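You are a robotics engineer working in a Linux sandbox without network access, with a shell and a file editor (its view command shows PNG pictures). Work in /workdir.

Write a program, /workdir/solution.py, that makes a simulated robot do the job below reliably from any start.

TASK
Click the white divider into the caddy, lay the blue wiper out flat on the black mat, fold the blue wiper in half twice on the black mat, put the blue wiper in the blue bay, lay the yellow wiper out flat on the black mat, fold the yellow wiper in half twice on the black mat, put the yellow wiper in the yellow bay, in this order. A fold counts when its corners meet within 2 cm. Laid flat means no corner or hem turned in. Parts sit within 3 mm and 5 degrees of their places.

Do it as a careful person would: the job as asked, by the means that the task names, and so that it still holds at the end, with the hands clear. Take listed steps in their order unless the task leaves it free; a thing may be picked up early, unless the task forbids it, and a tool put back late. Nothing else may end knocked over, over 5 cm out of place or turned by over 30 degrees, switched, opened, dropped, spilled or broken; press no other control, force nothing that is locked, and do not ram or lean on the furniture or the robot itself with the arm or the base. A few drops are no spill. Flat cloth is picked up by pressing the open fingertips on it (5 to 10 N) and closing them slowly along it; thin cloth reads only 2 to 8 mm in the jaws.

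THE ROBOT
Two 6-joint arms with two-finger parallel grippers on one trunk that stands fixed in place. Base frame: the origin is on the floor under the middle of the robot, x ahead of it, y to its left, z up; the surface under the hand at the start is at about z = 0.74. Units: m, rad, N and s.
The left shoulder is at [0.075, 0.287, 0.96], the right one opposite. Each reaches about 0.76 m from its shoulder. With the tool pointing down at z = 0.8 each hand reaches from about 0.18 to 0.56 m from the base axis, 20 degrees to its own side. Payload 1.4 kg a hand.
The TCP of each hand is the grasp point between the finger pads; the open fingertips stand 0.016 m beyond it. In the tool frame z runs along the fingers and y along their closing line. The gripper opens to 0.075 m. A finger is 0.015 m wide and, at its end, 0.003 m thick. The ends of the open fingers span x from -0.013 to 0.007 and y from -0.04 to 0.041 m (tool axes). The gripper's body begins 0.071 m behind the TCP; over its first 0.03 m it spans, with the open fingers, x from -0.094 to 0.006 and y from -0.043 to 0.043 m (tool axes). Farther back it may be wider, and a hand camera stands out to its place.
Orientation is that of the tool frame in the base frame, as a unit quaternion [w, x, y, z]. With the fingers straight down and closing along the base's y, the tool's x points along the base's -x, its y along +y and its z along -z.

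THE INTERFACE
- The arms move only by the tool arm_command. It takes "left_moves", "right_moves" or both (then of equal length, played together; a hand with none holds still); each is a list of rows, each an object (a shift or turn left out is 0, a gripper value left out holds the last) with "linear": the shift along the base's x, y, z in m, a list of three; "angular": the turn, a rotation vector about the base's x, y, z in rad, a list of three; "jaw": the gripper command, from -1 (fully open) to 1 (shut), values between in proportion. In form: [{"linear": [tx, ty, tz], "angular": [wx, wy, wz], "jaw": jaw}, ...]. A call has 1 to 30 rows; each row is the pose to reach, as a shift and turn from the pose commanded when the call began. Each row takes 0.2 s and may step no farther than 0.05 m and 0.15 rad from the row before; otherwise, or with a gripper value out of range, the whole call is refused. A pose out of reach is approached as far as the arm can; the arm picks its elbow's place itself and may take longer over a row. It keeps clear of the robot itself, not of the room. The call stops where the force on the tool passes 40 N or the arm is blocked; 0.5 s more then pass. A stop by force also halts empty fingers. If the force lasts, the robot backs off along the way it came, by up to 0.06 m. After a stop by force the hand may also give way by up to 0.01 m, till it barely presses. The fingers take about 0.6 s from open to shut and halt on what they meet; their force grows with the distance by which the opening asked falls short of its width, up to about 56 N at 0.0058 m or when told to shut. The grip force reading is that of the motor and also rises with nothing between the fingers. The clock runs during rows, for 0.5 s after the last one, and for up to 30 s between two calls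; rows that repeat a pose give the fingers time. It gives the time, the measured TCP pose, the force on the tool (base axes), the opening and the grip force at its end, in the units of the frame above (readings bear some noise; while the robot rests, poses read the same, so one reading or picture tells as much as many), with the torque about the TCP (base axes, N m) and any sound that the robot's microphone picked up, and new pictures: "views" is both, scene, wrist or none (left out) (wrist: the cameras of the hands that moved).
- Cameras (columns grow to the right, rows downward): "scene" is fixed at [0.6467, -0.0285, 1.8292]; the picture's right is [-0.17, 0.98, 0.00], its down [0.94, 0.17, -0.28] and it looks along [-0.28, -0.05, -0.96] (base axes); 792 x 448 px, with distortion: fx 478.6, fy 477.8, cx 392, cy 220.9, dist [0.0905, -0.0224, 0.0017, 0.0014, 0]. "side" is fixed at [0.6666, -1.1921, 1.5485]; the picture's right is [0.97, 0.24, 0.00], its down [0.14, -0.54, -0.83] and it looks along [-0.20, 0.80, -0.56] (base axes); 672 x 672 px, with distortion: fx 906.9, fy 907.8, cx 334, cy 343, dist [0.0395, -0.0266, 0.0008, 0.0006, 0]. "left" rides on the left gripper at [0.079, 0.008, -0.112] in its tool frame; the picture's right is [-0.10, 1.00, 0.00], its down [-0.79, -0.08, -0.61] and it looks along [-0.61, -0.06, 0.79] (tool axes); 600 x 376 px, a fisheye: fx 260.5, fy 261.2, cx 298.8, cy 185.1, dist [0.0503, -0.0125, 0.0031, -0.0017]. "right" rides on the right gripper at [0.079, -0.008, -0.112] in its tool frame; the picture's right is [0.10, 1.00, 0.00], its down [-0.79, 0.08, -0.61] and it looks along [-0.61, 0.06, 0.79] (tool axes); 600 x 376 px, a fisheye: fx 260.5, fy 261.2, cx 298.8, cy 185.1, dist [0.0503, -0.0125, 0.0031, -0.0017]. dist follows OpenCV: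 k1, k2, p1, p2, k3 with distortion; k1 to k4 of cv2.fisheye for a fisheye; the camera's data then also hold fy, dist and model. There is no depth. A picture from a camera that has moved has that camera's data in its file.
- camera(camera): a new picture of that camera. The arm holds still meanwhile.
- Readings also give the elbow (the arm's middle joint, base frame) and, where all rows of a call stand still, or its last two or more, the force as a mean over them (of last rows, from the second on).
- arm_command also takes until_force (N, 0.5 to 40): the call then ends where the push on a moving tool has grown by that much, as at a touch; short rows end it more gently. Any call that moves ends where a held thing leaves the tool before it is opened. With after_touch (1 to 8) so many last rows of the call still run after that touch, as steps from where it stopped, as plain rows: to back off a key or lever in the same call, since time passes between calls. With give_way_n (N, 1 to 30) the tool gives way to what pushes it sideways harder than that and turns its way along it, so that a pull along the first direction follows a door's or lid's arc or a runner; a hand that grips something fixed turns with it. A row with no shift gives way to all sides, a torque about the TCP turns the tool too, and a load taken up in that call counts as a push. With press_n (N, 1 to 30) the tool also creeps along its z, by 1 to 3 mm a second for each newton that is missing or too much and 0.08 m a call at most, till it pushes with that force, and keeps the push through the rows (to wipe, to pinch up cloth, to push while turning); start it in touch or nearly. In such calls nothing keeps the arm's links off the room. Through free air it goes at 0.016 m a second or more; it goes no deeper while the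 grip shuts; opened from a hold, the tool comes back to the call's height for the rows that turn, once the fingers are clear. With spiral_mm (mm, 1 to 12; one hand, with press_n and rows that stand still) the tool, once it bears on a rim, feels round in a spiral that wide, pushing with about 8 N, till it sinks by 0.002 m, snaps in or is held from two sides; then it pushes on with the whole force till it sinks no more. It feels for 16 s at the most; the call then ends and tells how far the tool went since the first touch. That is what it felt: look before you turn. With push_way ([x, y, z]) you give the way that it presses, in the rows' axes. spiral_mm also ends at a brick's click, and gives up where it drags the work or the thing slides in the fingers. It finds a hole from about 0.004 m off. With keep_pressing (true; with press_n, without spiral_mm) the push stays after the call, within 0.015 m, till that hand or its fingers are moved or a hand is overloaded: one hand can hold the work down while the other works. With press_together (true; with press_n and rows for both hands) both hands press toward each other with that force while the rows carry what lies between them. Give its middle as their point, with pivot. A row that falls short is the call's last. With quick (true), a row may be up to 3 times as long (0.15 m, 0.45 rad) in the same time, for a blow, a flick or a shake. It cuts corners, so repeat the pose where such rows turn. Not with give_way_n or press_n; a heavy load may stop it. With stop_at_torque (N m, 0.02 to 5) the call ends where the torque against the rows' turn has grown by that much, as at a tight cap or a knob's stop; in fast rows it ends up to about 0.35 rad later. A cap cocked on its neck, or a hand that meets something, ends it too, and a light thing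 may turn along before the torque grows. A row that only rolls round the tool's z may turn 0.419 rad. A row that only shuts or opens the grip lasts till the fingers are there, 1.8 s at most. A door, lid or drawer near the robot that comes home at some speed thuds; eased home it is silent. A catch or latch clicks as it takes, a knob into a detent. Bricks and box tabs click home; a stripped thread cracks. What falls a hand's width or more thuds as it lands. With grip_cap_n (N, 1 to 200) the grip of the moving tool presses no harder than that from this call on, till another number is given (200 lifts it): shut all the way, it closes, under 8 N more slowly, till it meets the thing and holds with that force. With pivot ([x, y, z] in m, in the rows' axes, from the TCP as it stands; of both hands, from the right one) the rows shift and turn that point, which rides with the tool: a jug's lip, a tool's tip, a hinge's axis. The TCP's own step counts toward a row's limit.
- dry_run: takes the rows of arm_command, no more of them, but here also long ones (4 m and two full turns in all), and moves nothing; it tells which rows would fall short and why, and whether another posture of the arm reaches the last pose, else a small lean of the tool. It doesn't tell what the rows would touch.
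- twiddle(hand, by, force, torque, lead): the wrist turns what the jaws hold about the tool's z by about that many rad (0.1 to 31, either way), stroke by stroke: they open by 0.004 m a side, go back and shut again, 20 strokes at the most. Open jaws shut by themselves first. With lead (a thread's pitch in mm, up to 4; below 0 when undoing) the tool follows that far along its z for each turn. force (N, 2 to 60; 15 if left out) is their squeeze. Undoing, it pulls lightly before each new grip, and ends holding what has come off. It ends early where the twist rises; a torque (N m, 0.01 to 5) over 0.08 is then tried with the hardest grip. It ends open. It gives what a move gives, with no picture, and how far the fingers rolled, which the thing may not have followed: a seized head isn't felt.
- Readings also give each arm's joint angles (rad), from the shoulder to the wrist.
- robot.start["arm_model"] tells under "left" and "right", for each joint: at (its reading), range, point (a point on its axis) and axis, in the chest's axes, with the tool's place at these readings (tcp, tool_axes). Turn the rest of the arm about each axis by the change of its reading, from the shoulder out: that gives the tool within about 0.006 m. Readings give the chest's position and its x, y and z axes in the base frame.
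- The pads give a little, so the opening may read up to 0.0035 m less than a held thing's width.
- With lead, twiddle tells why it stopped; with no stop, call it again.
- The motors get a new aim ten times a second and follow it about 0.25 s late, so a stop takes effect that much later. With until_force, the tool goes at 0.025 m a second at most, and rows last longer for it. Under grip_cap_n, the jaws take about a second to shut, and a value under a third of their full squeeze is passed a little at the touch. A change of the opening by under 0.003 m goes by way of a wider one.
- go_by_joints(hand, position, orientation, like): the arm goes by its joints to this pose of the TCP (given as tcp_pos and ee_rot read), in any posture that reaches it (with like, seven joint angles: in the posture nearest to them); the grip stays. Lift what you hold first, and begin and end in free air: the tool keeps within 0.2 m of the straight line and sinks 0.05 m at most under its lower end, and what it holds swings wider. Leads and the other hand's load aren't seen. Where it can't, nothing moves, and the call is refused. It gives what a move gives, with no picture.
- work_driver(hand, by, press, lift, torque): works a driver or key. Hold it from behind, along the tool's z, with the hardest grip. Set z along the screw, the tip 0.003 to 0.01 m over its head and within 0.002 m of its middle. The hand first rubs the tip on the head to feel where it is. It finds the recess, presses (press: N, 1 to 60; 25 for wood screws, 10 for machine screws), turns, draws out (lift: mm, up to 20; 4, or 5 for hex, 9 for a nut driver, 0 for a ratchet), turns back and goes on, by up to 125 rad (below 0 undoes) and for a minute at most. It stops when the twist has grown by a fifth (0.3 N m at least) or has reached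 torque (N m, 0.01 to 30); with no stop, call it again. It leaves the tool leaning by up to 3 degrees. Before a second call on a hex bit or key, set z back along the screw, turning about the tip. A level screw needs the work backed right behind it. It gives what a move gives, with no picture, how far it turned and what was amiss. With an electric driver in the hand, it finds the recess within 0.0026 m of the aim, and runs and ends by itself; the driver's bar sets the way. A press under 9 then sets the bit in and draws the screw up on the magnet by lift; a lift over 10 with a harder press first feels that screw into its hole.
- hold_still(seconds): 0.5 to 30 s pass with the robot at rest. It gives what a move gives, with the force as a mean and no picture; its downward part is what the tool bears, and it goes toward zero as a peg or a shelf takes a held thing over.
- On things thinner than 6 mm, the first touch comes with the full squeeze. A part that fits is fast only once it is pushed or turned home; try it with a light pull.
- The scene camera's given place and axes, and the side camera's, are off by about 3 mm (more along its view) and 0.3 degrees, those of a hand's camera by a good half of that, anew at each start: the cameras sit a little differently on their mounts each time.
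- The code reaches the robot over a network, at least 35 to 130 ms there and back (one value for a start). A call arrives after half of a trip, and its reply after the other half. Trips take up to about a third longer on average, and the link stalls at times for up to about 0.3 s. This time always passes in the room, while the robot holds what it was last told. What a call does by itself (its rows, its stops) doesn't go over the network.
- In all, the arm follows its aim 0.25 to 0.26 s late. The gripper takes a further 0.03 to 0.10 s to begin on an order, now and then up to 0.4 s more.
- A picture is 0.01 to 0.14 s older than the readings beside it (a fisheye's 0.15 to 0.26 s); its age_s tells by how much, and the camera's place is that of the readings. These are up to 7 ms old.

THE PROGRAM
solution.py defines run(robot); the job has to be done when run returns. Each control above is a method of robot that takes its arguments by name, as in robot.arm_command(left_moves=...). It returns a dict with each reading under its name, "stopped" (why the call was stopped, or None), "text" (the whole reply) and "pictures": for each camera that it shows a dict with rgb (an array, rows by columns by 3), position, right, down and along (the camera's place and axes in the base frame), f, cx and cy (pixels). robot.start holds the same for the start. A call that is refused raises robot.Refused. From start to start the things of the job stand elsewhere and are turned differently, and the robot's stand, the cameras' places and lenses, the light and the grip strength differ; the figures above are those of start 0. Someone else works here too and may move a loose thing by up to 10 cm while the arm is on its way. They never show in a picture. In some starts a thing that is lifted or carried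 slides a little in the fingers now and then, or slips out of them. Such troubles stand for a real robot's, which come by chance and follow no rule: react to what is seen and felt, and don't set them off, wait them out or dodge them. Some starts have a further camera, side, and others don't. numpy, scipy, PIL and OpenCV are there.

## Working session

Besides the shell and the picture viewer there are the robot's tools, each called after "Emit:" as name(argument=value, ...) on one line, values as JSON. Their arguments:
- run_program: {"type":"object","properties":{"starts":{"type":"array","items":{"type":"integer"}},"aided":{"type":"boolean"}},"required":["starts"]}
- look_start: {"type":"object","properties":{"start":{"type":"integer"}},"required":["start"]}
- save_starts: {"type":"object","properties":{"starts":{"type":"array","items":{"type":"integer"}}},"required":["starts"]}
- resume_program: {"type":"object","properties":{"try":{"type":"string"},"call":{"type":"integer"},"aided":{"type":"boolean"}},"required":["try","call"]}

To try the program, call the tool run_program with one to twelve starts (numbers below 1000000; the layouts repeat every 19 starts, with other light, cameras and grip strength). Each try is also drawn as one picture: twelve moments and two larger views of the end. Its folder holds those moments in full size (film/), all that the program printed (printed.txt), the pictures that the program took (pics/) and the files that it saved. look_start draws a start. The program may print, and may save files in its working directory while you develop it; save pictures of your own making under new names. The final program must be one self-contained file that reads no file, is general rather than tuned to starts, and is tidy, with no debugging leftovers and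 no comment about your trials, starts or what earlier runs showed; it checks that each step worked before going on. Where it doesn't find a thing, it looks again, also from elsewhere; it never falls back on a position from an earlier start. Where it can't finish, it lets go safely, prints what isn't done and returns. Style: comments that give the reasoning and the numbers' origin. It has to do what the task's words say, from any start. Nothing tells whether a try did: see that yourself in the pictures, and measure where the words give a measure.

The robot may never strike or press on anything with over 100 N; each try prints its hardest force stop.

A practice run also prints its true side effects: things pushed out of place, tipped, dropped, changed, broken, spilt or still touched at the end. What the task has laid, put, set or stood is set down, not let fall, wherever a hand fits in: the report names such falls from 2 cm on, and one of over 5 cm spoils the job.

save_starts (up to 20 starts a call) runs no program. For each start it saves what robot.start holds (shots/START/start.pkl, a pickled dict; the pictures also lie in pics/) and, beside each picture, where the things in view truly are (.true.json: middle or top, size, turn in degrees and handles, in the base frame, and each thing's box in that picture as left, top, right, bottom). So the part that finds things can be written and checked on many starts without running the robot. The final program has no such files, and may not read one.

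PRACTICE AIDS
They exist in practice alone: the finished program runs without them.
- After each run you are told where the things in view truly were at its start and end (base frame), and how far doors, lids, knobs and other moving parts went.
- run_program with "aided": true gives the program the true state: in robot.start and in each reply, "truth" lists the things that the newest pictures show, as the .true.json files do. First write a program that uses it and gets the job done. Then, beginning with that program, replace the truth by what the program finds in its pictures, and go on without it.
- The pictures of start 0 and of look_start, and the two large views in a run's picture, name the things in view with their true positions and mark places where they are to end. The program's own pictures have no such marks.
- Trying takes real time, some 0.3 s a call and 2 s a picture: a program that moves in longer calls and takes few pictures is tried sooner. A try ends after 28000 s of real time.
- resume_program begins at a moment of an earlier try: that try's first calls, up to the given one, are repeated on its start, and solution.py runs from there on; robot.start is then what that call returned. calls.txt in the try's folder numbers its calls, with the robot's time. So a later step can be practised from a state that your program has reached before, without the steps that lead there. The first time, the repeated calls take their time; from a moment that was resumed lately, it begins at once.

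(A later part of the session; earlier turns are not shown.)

View /workdir/tmp/a.png

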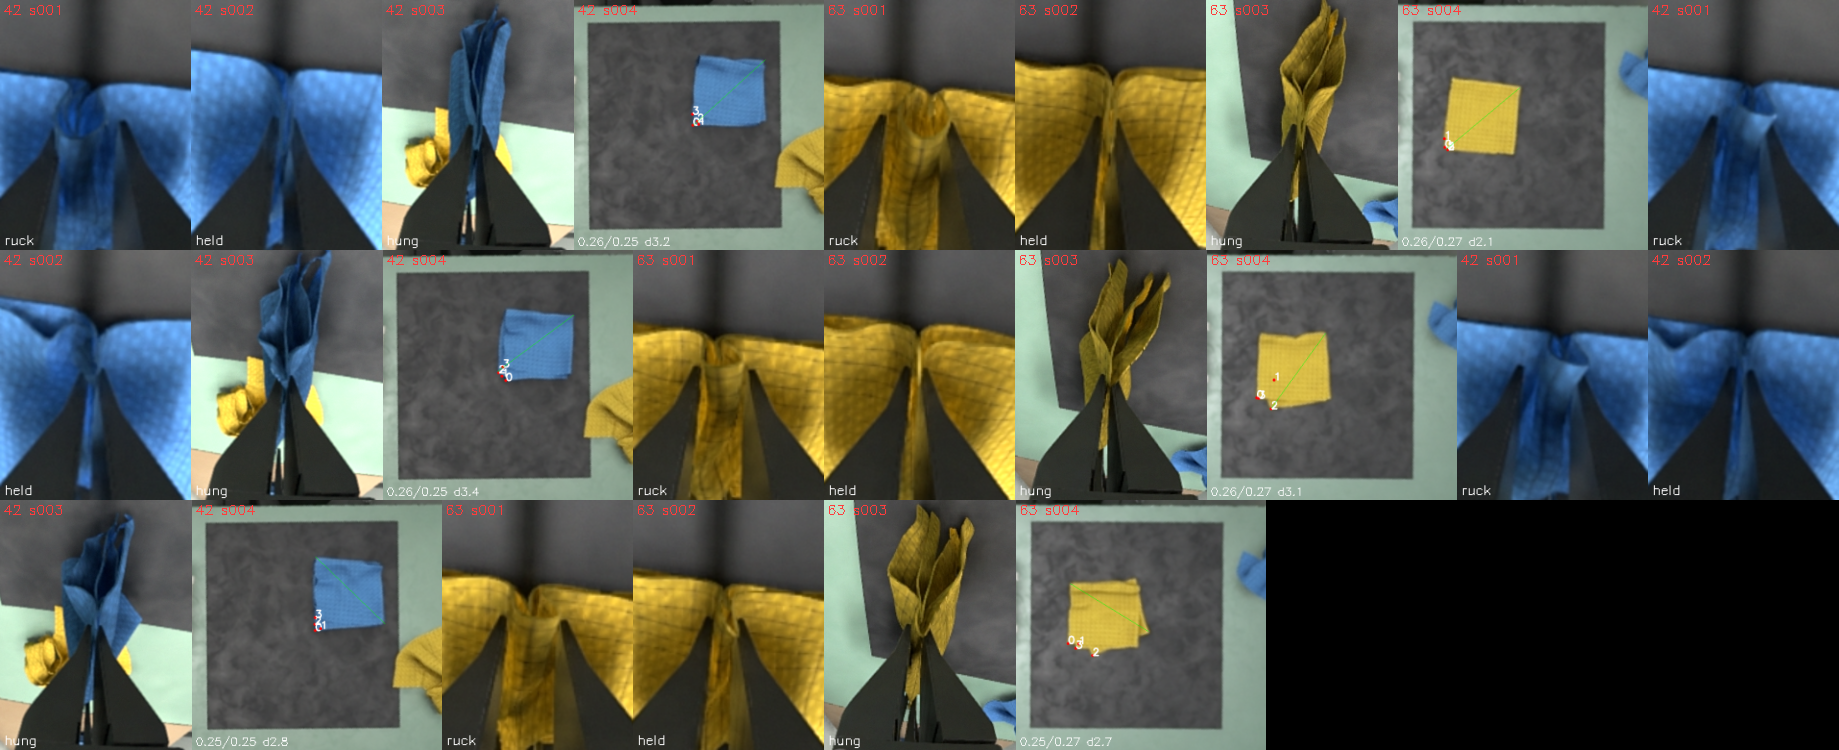

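```bash
cd /workdir; wc -l parts/*.py dev.py; cat parts/10_geometry.py parts/30_arms.py
```

```text
   132 parts/10_geometry.py
    98 parts/20_landmarks.py
   328 parts/30_arms.py
   185 parts/40_bench.py
   202 parts/50_divider.py
   133 parts/60_outline.py
   170 parts/70_handling.py
   164 parts/75_flat.py
   103 parts/80_fold.py
   443 dev.py
  1958 total
import itertools
import re

import cv2
import numpy as np
from scipy.ndimage import binary_fill_holes, gaussian_filter1d, maximum_filter1d
from scipy.spatial.transform import Rotation

# ----------------------------------------------------------------------------------------------
# Geometry and cameras. Lengths are in m; headings and tilts are in degrees.
# ----------------------------------------------------------------------------------------------

TABLE_Z = 0.74  # from the robot's description
UP = np.array([0.0, 0.0, 1.0])
norm = np.linalg.norm


class Trouble(Exception):
    """A step could not be done."""


def need(result, otherwise):
    """Pass a result on, or end the step where there is none."""
    if result is None or result is False or result is np.False_:
        raise Trouble(otherwise)
    return result


def listed(item):
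    return item if isinstance(item, list) else [item]


def wrap(angle, period=360):
    return (angle + period / 2) % period - period / 2


def heading(v):
    return np.degrees(np.arctan2(v[1], v[0]))


def toward(angle):
    return np.array([np.cos(np.radians(angle)), np.sin(np.radians(angle)), 0.0])


def spun(v, angle):
    return Rotation.from_euler("z", angle, degrees=True).apply(v)


def unit(v):
    return np.asarray(v, float) / (norm(v) + 1e-12)


def at(point, z):
    return np.array([point[0], point[1], z])


def mix(a, b, share):
    return a + (b - a) * share


def rectangle(middle, length, width, angle):
    """Corners, anticlockwise, of a level rectangle whose length lies along the heading."""
    u, v = toward(angle) * length / 2, toward(angle + 90) * width / 2
    return middle + np.array([-u - v, u - v, u + v, v - u])


def depth_inside(polygon, points):
    """How far each point lies inside a convex anticlockwise polygon (below 0: outside)."""
    a = np.asarray(polygon)[:, :2]
    along = np.roll(a, -1, axis=0) - a
    inward = np.column_stack([-along[:, 1], along[:, 0]]) / norm(along, axis=1)[:, None]
    return (np.asarray(points)[..., :2] @ inward.T - (a * inward).sum(1)).min(-1)


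def project(cam, points):
    """Pixels of points in the base frame, by OpenCV's two lens models."""
    d = np.asarray(points, float) - cam["position"]
    x, y, z = d @ cam["right"], d @ cam["down"], d @ cam["along"]
    k = cam.get("dist", np.zeros(5))
    if cam.get("model") == "fisheye":
        r = np.hypot(x, y) + 1e-12
        t = np.arctan2(r, z)
        t2 = t * t
        s = t * (1 + t2 * (k[0] + t2 * (k[1] + t2 * (k[2] + t2 * k[3])))) / r
        u, v = x * s, y * s
    else:
        a, b = x / z, y / z
        r2 = a * a + b * b
        s = 1 + r2 * (k[0] + r2 * (k[1] + r2 * k[4]))
        u = a * s + 2 * k[2] * a * b + k[3] * (r2 + 2 * a * a)
        v = b * s + k[2] * (r2 + 2 * b * b) + 2 * k[3] * a * b
    return np.stack([cam["f"] * u + cam["cx"], cam.get("fy", cam["f"]) * v + cam["cy"]], -1)


def sample(image, pixels):
    pixels = pixels.astype(np.float32)
    return cv2.remap(image, pixels[..., 0], pixels[..., 1], cv2.INTER_LINEAR)


def displaced(cam, error, pivot):
    """The camera turned by the rotation vector error[:3] about pivot and shifted by error[3:]."""
    turn = Rotation.from_rotvec(error[:3]).as_matrix()
    axes = {name: turn @ cam[name] for name in ("right", "down", "along")}
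    return dict(cam, position=pivot + turn @ (cam["position"] - pivot) + error[3:], **axes)


class TopView:
    """A picture redrawn on a level plane: rows run along the base's x, columns along its y."""

    def __init__(self, cam, low, high, z, pitch):
        self.low, self.z, self.pitch = np.asarray(low[:2], float), z, pitch
        self.points = self.grid(low, high, z, pitch)
        pixels = project(cam, self.points)
        self.rgb = sample(cam["rgb"].astype(np.float32), pixels)
        self.seen = sample(cam["clear"].astype(np.float32), pixels) > 0.99
        self.seen &= (self.points - cam["position"]) @ cam["along"] > 0

    @staticmethod
    def grid(low, high, z, pitch):
        x, y = np.meshgrid(np.arange(low[0], high[0], pitch), np.arange(low[1], high[1], pitch),
                           indexing="ij")
        return np.stack([x, y, np.full_like(x, z)], -1)

    def place(self, cells):
        """Base-frame points of OpenCV (column, row) cells."""
        xy = self.low + np.reshape(cells, (-1, 2))[:, ::-1] * self.pitch
        return np.column_stack([xy, np.full(len(xy), self.z)])

    def cell(self, points):
        return ((np.asarray(points)[..., :2] - self.low) / self.pitch)[..., ::-1]


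# ----------------------------------------------------------------------------------------------
# The arms. A pose is (place of the fingertips, orientation of the tool).
# ----------------------------------------------------------------------------------------------

HANDS = ("left", "right")
SIDE = {"left": 1, "right": -1}
TIP = np.array([-0.003, 0.0, 0.016])  # middle of the fingers' ends, from the TCP, in tool axes
OPEN = 0.075
POINT_DOWN = Rotation.from_matrix(np.diag([-1.0, 1.0, -1.0]))
# Link lengths and joint ranges, read off robot.start["arm_model"].
SHOULDER_OUT, SHOULDER_Z, UPPER_ARM, FOREARM, WRIST_LINK = 0.02, 0.96, 0.264, 0.2522, 0.074
WRIST_FROM_TCP = np.array([-0.0442, 0.0, -0.1665])
MOST_TWIST = 104  # the wrist rolls by 118 degrees either way; leaning the tool uses up the rest
# The hand's camera hangs under a tool that leans outward: at this tilt it clears the table by 2 cm.
LOW_TILT = 38
TRAVEL_Z = TABLE_Z + 0.075  # the divider and a crumpled wiper stand up to 66 mm high


def tool(yaw, tilt=0.0):
    """Fingers down, closing across the heading yaw, their tips leaning that way by tilt."""
    return Rotation.from_euler("ZY", [yaw, -tilt], degrees=True) * POINT_DOWN


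def yaw_and_tilt(turn):
    across, fingers = turn.as_matrix().T[1:]
    yaw = wrap(heading(across) - 90)
    return yaw, np.degrees(np.arctan2(fingers @ toward(yaw), -fingers[2]))


def hands_apart(poses):
    """Whether two grippers keep clear, each taken as 6 cm balls round body, camera and wrist."""
    balls = np.array([(-0.055, 0, -0.09), (0, 0, -0.09), (0.06, 0, -0.115), WRIST_FROM_TCP])
    one, other = (tip + turn.apply(balls - TIP) for tip, turn in poses)
    return norm(one[:, None] - other, axis=-1).min() > 0.12


class Hand:
    """One arm's reach, and what its camera has shown about the error of its readings."""

    # The error (rotation vector, shift) is taken as offsets of the six joints, plus the scene
    # camera's own offset, plus a part that changes over a hand's width, plus the gears' play.
    JOINT_SPREAD = np.radians([1.5, 2.5, 3.5, 4.0, 1.5, 2.5]) ** 2
    FRAME_SPREAD = np.diag([0.006] * 3 + [0.006] * 3) ** 2
    LOCAL_SPREAD = np.diag([0.005] * 3 + [0.002] * 3) ** 2
    PLAY_SPREAD = np.diag([0.003] * 3 + [0.0015] * 3) ** 2

    def __init__(self, name, start):
        self.name = name
        self.base = at(start["arm_model"][name]["point"][0], SHOULDER_Z)
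        self.sightings, self.weights = [], []

    def posture(self, tip, turn):
        """Inverse kinematics: least room to a joint's end (rad), the joints' axes and places."""
        axes = turn.as_matrix()
        wrist = tip + axes @ (WRIST_FROM_TCP - TIP)
        out = unit(at(wrist - self.base, 0))
        across = np.array([-out[1], out[0], 0.0])
        pitch = np.arctan2(axes[:, 2] @ out, axes[2, 2]) % (2 * np.pi)
        shoulder = self.base + SHOULDER_OUT * out
        knuckle = wrist - WRIST_LINK * (np.sin(pitch) * out + np.cos(pitch) * UP)
        span = knuckle - shoulder
        cosine = (span @ span - UPPER_ARM ** 2 - FOREARM ** 2) / (2 * UPPER_ARM * FOREARM)
        bend = np.arccos(min(max(cosine, -1), 1))
        lift = np.arctan2(span @ out, span[2]) - np.arctan2(FOREARM * np.sin(bend),
                                                            UPPER_ARM + FOREARM * np.cos(bend))
        elbow = shoulder + UPPER_ARM * (np.sin(lift) * out + np.cos(lift) * UP)
        swing = np.sin(pitch) * UP - np.cos(pitch) * out
        # The elbow reads 0.24 rad when straight; it is kept 0.3 rad short of that singularity.
        room = min(bend - 0.3, 2.814 - bend, 2.059 - lift, 1.535 + lift,
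                   1.535 - abs(pitch - lift - bend - 0.24),
                   2.059 - np.arccos(min(max(-axes[:, 0] @ swing, -1), 1)))
        return (room, np.array([UP, across, across, across, swing, axes[:, 2]]),
                np.array([self.base, shoulder, elbow, knuckle, wrist, wrist]))

    def bearing(self, point):
        return heading(point - self.base)

    def least_tilt(self, tip, yaw, least=0):
        """The least tilt with which the fingertips reach a place, or None."""
        if self.bearing(tip) * SIDE[self.name] < -57:
            return None  # farther across, the forearm would meet the trunk
        if abs(yaw - self.bearing(tip)) > MOST_TWIST:
            return None
        most = min(80, LOW_TILT + 250 * max(tip[2] - TABLE_Z - 0.01, 0))
        error = self.error(tip, tool(yaw, least))
        read_tip, undo = tip - error[3:], Rotation.from_rotvec(-error[:3])
        for tilt in np.arange(min(least, most), most + 1, 2):
            if self.posture(read_tip, undo * tool(yaw, tilt))[0] > 0.13:
                return tilt
        return None

    def pose(self, tip, yaw, least=0):
        tilt = self.least_tilt(tip, yaw, least)
        return tip, tool(yaw, max(least, LOW_TILT) if tilt is None else tilt)

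    def leaning(self, tip, turn):
        """The pose with its fingertips leant outward just as far as the reach needs."""
        axis = toward(self.bearing(tip) - 90)
        for angle in np.radians(np.arange(0, 62, 2)):
            pose = tip, Rotation.from_rotvec(angle * axis) * turn
            if self.posture(*self.corrected(pose, -1))[0] > 0.13:
                break
        return pose

    def _features(self, tip, turn):
        _, axes, places = self.posture(tip, turn)
        jacobian = np.hstack([axes, np.cross(axes, tip - places)]).T
        return jacobian, np.concatenate([tip / 0.12, turn.as_matrix().ravel() / 1.2])

    def _kinship(self, a, b):
        near = np.exp(-0.5 * np.sum((a[1] - b[1]) ** 2))
        return (a[0] * self.JOINT_SPREAD) @ b[0].T + self.FRAME_SPREAD + near * self.LOCAL_SPREAD

    def error(self, tip, turn):
        """The expected error of the readings at a pose (Gaussian process regression)."""
        if not self.sightings:
            return np.zeros(6)
        here = self._features(tip, turn)
        error = sum(self._kinship(here, s[0]) @ w for s, w in zip(self.sightings, self.weights))
        # The play stays as last seen so long as the hand has hardly moved.
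        still = np.exp(-0.5 * np.sum((here[1] - self.sightings[-1][0][1]) ** 2) / 0.6 ** 2)
        return error + still * self.PLAY_SPREAD @ self.weights[-1]

    def learn(self, tip, turn, error, spread):
        self.sightings = self.sightings[-19:] + [(self._features(tip, turn), error, spread)]
        matrix = np.block([[self._kinship(a[0], b[0]) + (a is b) * (a[2] + self.PLAY_SPREAD)
                            for b in self.sightings] for a in self.sightings])
        errors = np.concatenate([s[1] for s in self.sightings])
        self.weights = np.linalg.solve(matrix, errors).reshape(-1, 6)

    def corrected(self, pose, sign):
        """From a read pose to the true one (sign 1), or back (sign -1)."""
        error = sign * self.error(*pose)
        return pose[0] + error[3:], Rotation.from_rotvec(error[:3]) * pose[1]


class Arms:
    """Moves the hands to true poses and gives pictures with true camera places."""

    def __init__(self, robot):
        self.robot, self.reply = robot, robot.start
        self.hand = {name: Hand(name, robot.start) for name in HANDS}
        self.commanded = {name: self.read(name) for name in HANDS}
        self.landmarks = self.grey_patch = None
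        self.tint = {}

    def read(self, name):
        w, x, y, z = self.reply[name + "_ee_rot"]
        turn = Rotation.from_quat([x, y, z, w])
        return self.reply[name + "_tcp_pos"] + turn.apply(TIP), turn

    def where(self, name):
        return self.hand[name].corrected(self.read(name), 1)

    def gap(self, name):
        return self.reply[name + "_finger_gap"]

    def squeeze(self, name):
        return self.reply[name + "_grasp_force"]

    def heard(self):
        return self.reply["text"].partition("heard:")[2].partition("\n")[0]

    def push(self, name):
        """How hard the hand bears on what is under it."""
        return self.reply.get(name + "_mean force", self.reply[name + "_force"])[2]

    def play(self, rows, views=None, **options):
        """Play each hand's rows of (fingertips, orientation, opening), given as they are read.

        Tells whether all of them were reached.
        """
        if "press_n" in options:
            options["push_way"] = [0, 0, -1]  # along leaning fingers it would skid
        while all(rows.values()):
            call = dict(options)
            for name in rows:
                tip, turn = self.commanded[name]
                moves = call[name + "_moves"] = []
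                for to, to_turn, gap in rows[name][:30]:
                    shift = to - to_turn.apply(TIP) - tip + turn.apply(TIP)
                    moves.append({"linear": shift.tolist(),
                                  "angular": (to_turn * turn.inv()).as_rotvec().tolist()})
                    if gap is not None:
                        moves[-1]["jaw"] = float(np.clip(1 - 2 * gap / OPEN, -1, 1))
                    self.commanded[name] = to, to_turn
                if views and len(rows[name]) <= 30:
                    call["views"] = views
            self.reply = self.robot.arm_command(**call)
            text = self.reply["text"]
            short = bool(self.reply["stopped"]) or "out of reach" in text
            if short or "press_n" in options:
                self.settle(rows)
            # Cloth that only settles in the jaws stops a call too; the caller checks its grip.
            stirred = re.search(r"stopped in row (\d+).*left the tool", text)
            if short and not stirred:
                return False
            rows = {name: r[int(stirred[1]) if stirred else 30:] for name, r in rows.items()}
            if stirred and all(rows.values()):  # the arm was behind its rows when it stopped
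                bridge = self.rows_through({name: r[0][:2] for name, r in rows.items()}, 0.2, None)
                rows = {name: bridge[name][:-1] + rows[name] for name in rows}
        return True

    def rows_through(self, ways, speed, gap):
        rows, last = {name: [] for name in ways}, dict(self.commanded)
        gaps = gap if isinstance(gap, dict) else dict.fromkeys(ways, gap)
        for stage in zip(*map(listed, ways.values())):
            goal = dict(zip(ways, stage))
            shift = {name: goal[name][0] - last[name][0] for name in ways}
            swing = {name: (goal[name][1] * last[name][1].inv()).as_rotvec() for name in ways}
            # A row lasts 0.2 s and may turn 0.15 rad.
            count = max(int(max(norm(shift[name]) / (0.2 * speed), norm(swing[name]) / 0.12))
                        for name in ways) + 1
            for name, share in itertools.product(ways, np.arange(1, count + 1) / count):
                rows[name].append((last[name][0] + share * shift[name],
                                   Rotation.from_rotvec(share * swing[name]) * last[name][1],
                                   gaps[name]))
            last = goal
        return rows

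    def move(self, ways, **options):
        """Move hands together through true poses: ways holds a pose or a list for each hand."""
        return self.glide({name: [self.hand[name].corrected(pose, -1) for pose in listed(way)]
                           for name, way in ways.items()}, **options)

    def glide(self, ways, speed=0.15, gap=None, rest=0, **options):
        """The same for poses as they are read; rest rows at the end let the arm catch up."""
        rows = self.rows_through(ways, speed, gap)
        if options.get("views"):
            rest = max(rest, 3)  # the arm and the picture are each a quarter of a second late
        return self.play({name: r + r[-1:] * rest for name, r in rows.items()}, **options)

    def travel(self, goals, **options):
        """Go to poses in arcs round the shoulders, high enough to pass over everything."""
        ways = {}
        for name, (goal, goal_turn) in goals.items():
            hand, ends = self.hand[name], (self.where(name), (goal, goal_turn))
            floor = TRAVEL_Z if norm((goal - ends[0][0])[:2]) > 0.03 else 0
            ends = np.array([(hand.bearing(tip), norm((tip - hand.base)[:2]), max(tip[2], floor),
                              *yaw_and_tilt(turn)) for tip, turn in ends])
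            ends[:, 3] = ends[:, 0] + np.clip(wrap(ends[:, 3] - ends[:, 0]), -MOST_TWIST, MOST_TWIST)
            ways[name] = [hand.leaning(at(hand.base + radius * toward(bearing), z), tool(yaw, tilt))
                          for bearing, radius, z, yaw, tilt in np.linspace(*ends, 5)]
            ways[name].append((goal, goal_turn))
        done = self.move(ways, speed=0.22, rest=1, **options)
        self.settle(goals)
        return done

    def untangle(self, name, tip, turn):
        """Let the robot find its own way to a pose, where a straight one has failed."""
        try:
            self.reply = self.robot.go_by_joints(hand=name, position=(tip - turn.apply(TIP)).tolist(),
                                                 orientation=np.roll(turn.as_quat(), 1).tolist())
        except self.robot.Refused as refusal:
            print(f"The {name} arm finds no way: {refusal}")
        self.settle([name])

    def stay(self, names, gaps, **options):
        """Hold the pose for one row for each opening in gaps (None leaves the fingers be)."""
        return self.play({name: [(*self.commanded[name], gap) for gap in gaps] for name in names},
                         **options)

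    def rise(self, names, height, **options):
        """Lift straight up, leaning the tool only where the reach needs it."""
        poses = {name: self.where(name) for name in names}
        done = self.move({name: self.hand[name].leaning(tip + height * UP, turn)
                          for name, (tip, turn) in poses.items()}, **options)
        self.settle(names)
        return done

    def settle(self, names):
        """In free air the arm rests where it is told: this sheds what pressing left unknown."""
        self.commanded.update({name: self.read(name) for name in names})

    def picture(self, camera):
        """The picture that came with the last move, or a new one, without its colour cast."""
        cam = self.reply["pictures"].pop(camera, None)
        cam = dict(cam or self.robot.camera(camera=camera)["pictures"][camera])
        cam["clear"] = np.ones(cam["rgb"].shape[:2], bool)
        if camera in HANDS:
            cam["clear"] = clear_of_gripper(cam, *self.read(camera), self.gap(camera))
        if camera not in self.tint and self.grey_patch is not None:
            seen = sample(cam["rgb"] * cam["clear"][..., None], project(cam, self.grey_patch))
            grey = seen[(seen.min(-1) > 25) & (seen.min(-1) > 0.7 * seen.max(-1))]
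            if len(grey) > 400:
                self.tint[camera] = np.float32(grey.mean() / grey.mean(0))
        cam["rgb"] = cam["rgb"] * self.tint.get(camera, np.ones(3, np.float32))
        return cam

    def look(self, name, landmarks=None):
        """A picture of the hand's camera at its true place; the hand learns from it."""
        cam, hand, (tip, turn) = self.picture(name), self.hand[name], self.read(name)
        guess = hand.error(tip, turn)
        edges = (landmarks or self.landmarks)(displaced(cam, guess, tip)["position"])
        # Unseen, the hand may be 6 degrees (30 pixels) off; later, a degree or two.
        angle, shift, reaches = 0.06, 0.012, (30, 20, 10, 5, 3, 3)
        if len(hand.sightings) > 1:
            angle, shift, reaches = 0.015, 0.006, (12, 7, 4, 3)
        error, information, fitted = fit_edges(lambda x: displaced(cam, x, tip), edge_layers(cam),
                                               edges, guess,
                                               np.diag([angle] * 3 + [shift] * 3) ** 2, reaches)
        if len(fitted) >= 35:
            hand.learn(tip, turn, error, np.linalg.inv(information / 2 + np.eye(6) * 100))
        cam["located"] = len(fitted) >= 100
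        if not cam["located"]:
            error = hand.error(tip, turn)
        cam["hand"] = tip + error[3:], Rotation.from_rotvec(error[:3]) * turn
        return displaced(cam, error, tip)


def clear_of_gripper(cam, tip, turn, gap):
    """The pixels of a hand's camera that lie inside its image circle and beside the gripper."""
    g = gap / 2
    # Hulls, in tool axes, that just cover a finger and the gripper's body in the picture.
    finger = np.array([(0.004, g - 0.001, 0.018), (0.004, g + 0.005, 0.018),
                       (0.008, g + 0.013, -0.03), (0.012, g + 0.021, -0.068),
                       (0.004, g + 0.02, -0.082), (-0.055, g - 0.002, -0.068),
                       (0.008, g - 0.001, -0.068)])
    body = [(0.008, s * y, z) for s in (1, -1)
            for y, z in ((0.044, -0.071), (0, -0.071), (0.04, -0.095), (0.03, -0.125))]
    clear = np.zeros(cam["rgb"].shape[:2], np.uint8)
    cv2.circle(clear, (round(cam["cx"]), round(cam["cy"])), clear.shape[1] // 2 - 2, 1, -1)
    for solid in (finger, finger * [1, -1, 1], body):
        pixels = project(cam, tip + turn.apply(solid - TIP))
        cv2.fillConvexPoly(clear, cv2.convexHull(pixels.astype(np.int32)), 0)
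    return clear > 0
```

```bash
cd /workdir; cat parts/60_outline.py parts/70_handling.py
```

```text
# ----------------------------------------------------------------------------------------------
# Seeing a wiper: a square of stiffish cloth, known by its colour and read by its outline.
# ----------------------------------------------------------------------------------------------

WIPER_SIDE, PLY = 0.285, 0.0025


def hue(view, colour):
    """How much of the colour each point has: in grey levels, and as 1 for cloth, 0 for the mat."""
    red, _, blue = np.moveaxis(cv2.GaussianBlur(view.rgb, (0, 0), 1), -1, 0)
    tint, usual = (blue - red, 0.44) if colour == "blue" else (red - blue, 0.66)
    return tint, tint / (blue + red + 20) / usual


def cloth_mask(view, colour):
    """Where a top view shows the colour, with the border halfway through the lens's blur."""
    tint, share = hue(view, colour)
    rough, blur = share > 0.57, round(0.003 / view.pitch)
    border = morph(rough, cv2.MORPH_GRADIENT, blur)
    full = cv2.dilate(tint, np.ones((2 * blur + 5,) * 2))
    return np.where(border, tint > 0.45 * full, rough) & view.seen


class Corner:
    """A corner of an outline, with the directions in which its two edges leave it."""

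    def __init__(self, points, index):
        # The edges are read from 6 to 24 mm off the corner, where the lens has not rounded them.
        edges = [points[(index + s * np.arange(3, 13)) % len(points)] for s in (1, -1)]
        self.ahead, self.back = (unit(np.polyfit(np.arange(10), e, 1)[0]) for e in edges)
        self.index, self.tip = index, points[index]
        self.angle = (heading(self.back) - heading(self.ahead)) % 360
        self.inward = heading(self.ahead) + self.angle / 2
        normals = np.cross(UP, [self.ahead, self.back])
        offsets = [(e - self.tip) @ n for e, n in zip(edges, normals)]
        beyond = np.linalg.lstsq(normals, np.mean(offsets, 1), rcond=0.2)[0]
        self.tip = self.tip + beyond
        # A corner of the cloth itself is square and pointed; the end of a pleat is round.
        self.doubt = (((self.angle - 90) / 22) ** 2 + (max(norm(beyond) - 0.002, 0) / 0.003) ** 2
                      + (np.std(offsets, 1).max() / 0.0008) ** 2)


class Outline:
    """What shows of a wiper from above."""

    STEP = 0.002

    def __init__(self, view, mask):
        self.view, self.mask = view, mask
        self.share = mask.sum() * (view.pitch / WIPER_SIDE) ** 2  # 1 when it lies flat
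        self.middle = view.points[mask].mean(0)
        self.depth = cv2.distanceTransform(mask.astype(np.uint8), cv2.DIST_L2, 5) * view.pitch
        contours, _ = cv2.findContours(mask.astype(np.uint8), cv2.RETR_EXTERNAL,
                                       cv2.CHAIN_APPROX_NONE)
        ring = gaussian_filter1d(view.place(max(contours, key=len)), 1.5, axis=0, mode="wrap")
        way = np.cumsum(norm(ring - np.roll(ring, 1, axis=0), axis=1))
        self.points = np.column_stack([np.interp(np.arange(0, way[-1], self.STEP), way, axis,
                                                 period=way[-1]) for axis in ring.T])
        ahead, back = (np.roll(self.points, s, axis=0) - self.points for s in (-8, 8))
        self.bend = wrap(heading(ahead.T) - heading(-back.T))  # anticlockwise: above 0 if convex
        peaks = (self.bend == maximum_filter1d(self.bend, 15, mode="wrap")) & (self.bend > 35)
        self.corners = [Corner(self.points, index) for index in np.flatnonzero(peaks)]

    @classmethod
    def find(cls, cam, bench, colour):
        """The wiper-sized patch of the colour nearest to the mat, outside the caddy, or None."""
        low, high = BENCH_LOW, BENCH_HIGH
        for pitch in (0.003, 0.001):
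            view = TopView(cam, low, high, MAT_Z + PLY, pitch)
            mask = cloth_mask(view, colour) & (depth_inside(bench.caddy_outline(), view.points) < 0)
            _, labels = cv2.connectedComponents(morph(mask, cv2.MORPH_OPEN, 2).astype(np.uint8))
            shares = np.bincount(labels.ravel())[1:] * (pitch / WIPER_SIDE) ** 2
            sized = 1 + np.flatnonzero((shares > 0.08) & (shares < 1.2))
            distances = [norm(view.points[labels == label].mean(0) - bench.mat) for label in sized]
            if min(distances, default=1) > 0.6:  # beyond that, it is somebody else's cloth
                return None
            patch = labels == sized[np.argmin(distances)]
            low, high = view.points[patch].min(0) - 0.06, view.points[patch].max(0) + 0.06
        return cls(view, binary_fill_holes(patch))

    def hems(self):
        """(doubt, corner, next corner) for stretches that may be a whole hem, likeliest first."""
        found = []
        for first, second in itertools.permutations(self.corners, 2):
            steps = (second.index - first.index) % len(self.points)
            short = WIPER_SIDE - steps * self.STEP  # waves take up some of its length
            if -0.03 < short < 0.15:
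                bend = np.roll(self.bend, -first.index)[10:steps - 9]
                kinks = (min(bend.min(), 0) / 30) ** 2 + (max(bend.max(), 0) / 60) ** 2
                found.append((first.doubt + second.doubt + kinks + (short / 0.06) ** 2,
                              first, second))
        return sorted(found, key=lambda hem: hem[0])


class Quad:
    """The four-cornered figure that a spread or folded wiper's outline makes.

    Its corners run anticlockwise: near right, far right, far left, near left.
    """

    def __init__(self, outline):
        points = outline.points
        middle, size, angle = cv2.minAreaRect(points[:, :2].astype(np.float32))
        corners = np.roll(rectangle(at(middle, points[0, 2]), *size, angle),
                          round(angle / 90), axis=0)
        for _ in range(2):
            corners = np.array([self._meeting(points, corners[i], corners[[i - 1, i - 3]])
                                for i in range(4)])
        self.corners, self.middle = corners, corners.mean(0)
        edges = np.roll(corners, -1, axis=0) - corners
        self.sides = norm(edges, axis=1)
        self.angle = np.average(wrap(heading(edges.T) - [0, 90, 180, 270]), weights=self.sides)
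        apart = norm(points[:, None] - corners, axis=-1)
        outs = np.array([toward(self.angle + 90 * i - 135) for i in range(4)])
        reach, aside = points @ outs.T, points @ np.cross(UP, outs).T
        # The outline's width 5 mm short of each tip: 15 mm with blur, twice that if turned in.
        self.bluntness = np.ma.array(aside, mask=reach < reach.max(0) - 0.005).ptp(0).filled()
        self.waviness = np.abs(depth_inside(corners, points[apart.min(1) > 0.025])).max(initial=0)

    @staticmethod
    def _meeting(points, corner, neighbours):
        """Where the two edges meet, read far enough from the corner to skip a turned-in tip."""
        normals, offsets = [], []
        for along in map(unit, neighbours - corner):
            across = np.cross(UP, along)
            s, t = (points - corner) @ along, (points - corner) @ across
            near = (s > 0.022) & (s < 0.07) & (np.abs(t) < 0.8 * s)
            slope, offset = np.polyfit(s[near], t[near], 1) if near.sum() > 9 else (0, 0)
            normals.append(across - np.clip(slope, -0.5, 0.5) * along)
            offsets.append(offset)
        return corner + np.linalg.lstsq(normals, offsets, rcond=None)[0]


# ----------------------------------------------------------------------------------------------
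# Handling cloth with the fingertips.
# ----------------------------------------------------------------------------------------------

PINCH = 0.04  # the least opening that gathers a ridge tall enough to hold
MARGIN = 0.016  # nearer to a hem, a closing finger slides off it
HOVER = 0.07  # from here a hand's camera sees both the cloth and enough landmarks
BITE = 0.028  # of a hem, this much makes a loop that holds, yet springs flat when let go


def lean(turn, way, angle):
    """The orientation with the wrist swung toward the heading way."""
    return Rotation.from_rotvec(toward(way + 90) * np.radians(angle)) * turn


class Scoop:
    """A grip on an edge: one finger pins the cloth, the other sweeps the edge up against it."""

    def __init__(self, pin, out, yaw, tilt, bite=BITE):
        self.pin, self.out, self.yaw, self.tilt = pin, out, yaw, tilt
        self.gap = bite + 0.012
        self.shut = pin, tool(yaw, tilt)

    def pose(self, misses):
        """Rolled by 2 degrees, the sweeping finger stands a ply lower than the other. A miss
        means that it rode over the edge, or else that the other did not pin: try both ways."""
        return (self.pin + toward(self.out) * self.gap / 2,
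                lean(self.shut[1], self.out, (2, 4, 0.5)[misses % 3]))


class Handling:
    """The moves from which a wiper's steps are made."""

    def __init__(self, work, colour):
        self.work, self.arms, self.bench, self.colour = work, work.arms, work.bench, colour
        self.hand = work.arms.hand
        self.outline = self.other = self.doubted = None
        self.misses = dict.fromkeys(HANDS, 0)

    def see(self):
        for cam in self.work.viewpoints("left"):
            self.outline = Outline.find(cam, self.bench, self.colour)
            self.other = Outline.find(cam, self.bench, "yellow") if self.colour == "blue" else None
            if self.outline:
                return self.outline
        raise Trouble("it is nowhere to be seen")

    def on_mat(self, wish, length, width):
        """The place nearest to wish for a piece this size: on the mat, clear of the other wiper."""
        places = TopView.grid(wish - 0.25, wish + 0.25, MAT_Z, 0.005).reshape(-1, 3)
        corners = places[:, None] + rectangle(np.zeros(3), length, width, 0)
        lack = np.maximum(0.02 - depth_inside(self.bench.mat_outline, corners).min(1), 0)
        if self.other:
            clear = np.abs(self.other.points[::4, :2] - places[:, None, :2]) - (length / 2, width / 2)
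            lack += 0.5 * np.maximum(0.04 - clear.max(-1).min(-1), 0)
        return places[np.argmin(norm(places - wish, axis=1) + 6 * lack)]

    def lies_on_mat(self, quad):
        return depth_inside(self.bench.mat_outline, quad.corners).min() > 0.002

    def surface(self, point):
        return at(point, self.bench.ground(point) + PLY / 2)

    def still_there(self, cam, point):
        """Whether a hand's camera shows the cloth round a point as the outline has it."""
        view = TopView(cam, point - 0.04, point + 0.04, self.outline.view.z, 0.001)
        expected = sample(self.outline.mask.astype(np.float32), self.outline.view.cell(view.points))
        _, found = hue(view, self.colour)  # in the hand's shadow it falls to a third
        missing, extra = (morph(wrong & view.seen, cv2.MORPH_OPEN, 3).sum() / (view.seen.sum() + 1)
                          for wrong in ((found < 0.2) & (expected > 0.5),
                                        (found > 0.6) & (expected < 0.5)))
        print("TEST still", round(missing, 2), round(extra, 2))
        # Seen aslant, a heap also covers ground behind it. If the next overview shows the wiper
        # where it was, the alarm is not believed again.
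        unmoved = self.doubted is not None and norm(self.doubted - self.outline.middle) < 0.004
        if unmoved or (missing < 0.1 and extra < 0.2):
            return True
        self.doubted = self.outline.middle
        return False

    def touch(self, poses, gap, force):
        """Set the open fingertips on the cloth and press."""
        arms = self.arms
        over = {name: self.hand[name].leaning(tip + HOVER * UP, turn)
                for name, (tip, turn) in poses.items()}
        need(arms.travel(over, gap=gap, views="wrist"), "a hand could not get there")
        for name, (tip, _) in poses.items():
            need(self.still_there(arms.look(name), tip), "it has been moved")
        down = {name: [self.hand[name].leaning(tip + height * UP, turn) for height in (0.015, 0.002)]
                for name, (tip, turn) in poses.items()}
        need(arms.move(down, speed=0.06), "a hand was blocked")
        arms.stay(poses, [None] * 4, press_n=force)

    def pinch(self, poses):
        self.touch(poses, PINCH, 7)
        self.arms.stay(poses, [PINCH * 2 / 3, PINCH / 3, 0, 0], press_n=7)
        self.tighten(poses)
        self.check_grip(poses)

    def scoop(self, grips, hold=0.0, force=8):
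        arms, rows = self.arms, {}
        self.touch({name: grip.pose(self.misses[name]) for name, grip in grips.items()},
                   {name: grip.gap for name, grip in grips.items()}, force)
        DEBUG("pressed", self, grips)
        for name, grip in grips.items():
            tip, turn = arms.commanded[name]
            rows[name] = [(tip - toward(grip.out) * 0.45 * (grip.gap - gap), turn, gap)
                          for gap in (*np.linspace(grip.gap, hold, 6)[1:], hold)]
        arms.play(rows, press_n=force)
        self.tighten(grips)
        DEBUG("scooped", self, grips)
        self.misses.update({name: (self.misses[name] + 1) * (not self.holds(name)) for name in grips})
        self.check_grip(grips)

    def tighten(self, names):
        """Fingers that rub on the mat are slow: give them time to reach their full squeeze."""
        if min(map(self.arms.squeeze, names)) < 25:
            self.arms.stay(names, [0, 0])

    def holds(self, name):
        """Shut on a ridge of cloth the jaws read 2 mm, and under 0.5 mm on nothing."""
        return self.arms.gap(name) > 0.0005 and self.arms.squeeze(name) > 1.5

    def check_grip(self, names):
        need(all(map(self.holds, names)), "it is not in the fingers")

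    def carry(self, ways, **options):
        need(self.arms.move(ways, **options), "a hand could not go on")
        self.check_grip(ways)

    def let_go(self, names, gap=0.05):
        self.arms.stay(names, [gap / 2, gap, gap])
        self.arms.rise(names, 0.05)

    def put_down(self):
        """Lower whatever a hand still holds to the bench, and free the hands."""
        arms = self.arms
        poses = {name: arms.where(name) for name in HANDS}
        busy = [name for name in HANDS if norm(poses[name][0] - PARKED[name][0]) > 0.05]
        holding = [name for name in busy if arms.gap(name) < 0.02
                   and poses[name][0][2] > TABLE_Z + 0.03]
        if holding:
            shift = self.bench.mat[0] - 0.07 - np.mean([poses[name][0][0] for name in holding])
            arms.move({name: self.hand[name].leaning(at(poses[name][0] + [shift, 0, 0], MAT_Z + 0.015),
                                                     tool(yaw_and_tilt(poses[name][1])[0], 15))
                       for name in holding}, speed=0.1)
        if busy:
            arms.stay(busy, [0.02, 0.05, 0.05])
            arms.rise(busy, HOVER)

    def slide(self, paths, turn=0.0, gap=0.01):
        """Press lightly and push the cloth along: it clings to the pads more than to the mat."""
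        ways = {}
        for name, path in paths.items():
            yaws = self.hand[name].bearing(np.mean(path, 0)) + np.linspace(-turn, turn, len(path)) / 2
            ways[name] = [self.hand[name].pose(self.surface(place), yaw, 10)
                          for place, yaw in zip(path, yaws)]
        self.touch({name: way[0] for name, way in ways.items()}, gap, 3)
        sunk = {name: (self.arms.where(name)[0] - way[0][0]) * UP for name, way in ways.items()}
        self.arms.move({name: [(tip + sunk[name], turn) for tip, turn in way[1:]]
                        for name, way in ways.items()}, speed=0.05, press_n=3, rest=1)
        self.arms.rise(paths, HOVER)

    def turn(self, middle, goal, spots, angle):
        """Slide the whole wiper round by angle and its middle to goal, with a hand on each spot."""
        self.slide({name: [mix(middle, goal, share) + spun(spot - middle, share * angle)
                           for share in np.linspace(0, 1, 7)] for name, spot in zip(HANDS, spots)},
                   angle, gap=0.03)
```

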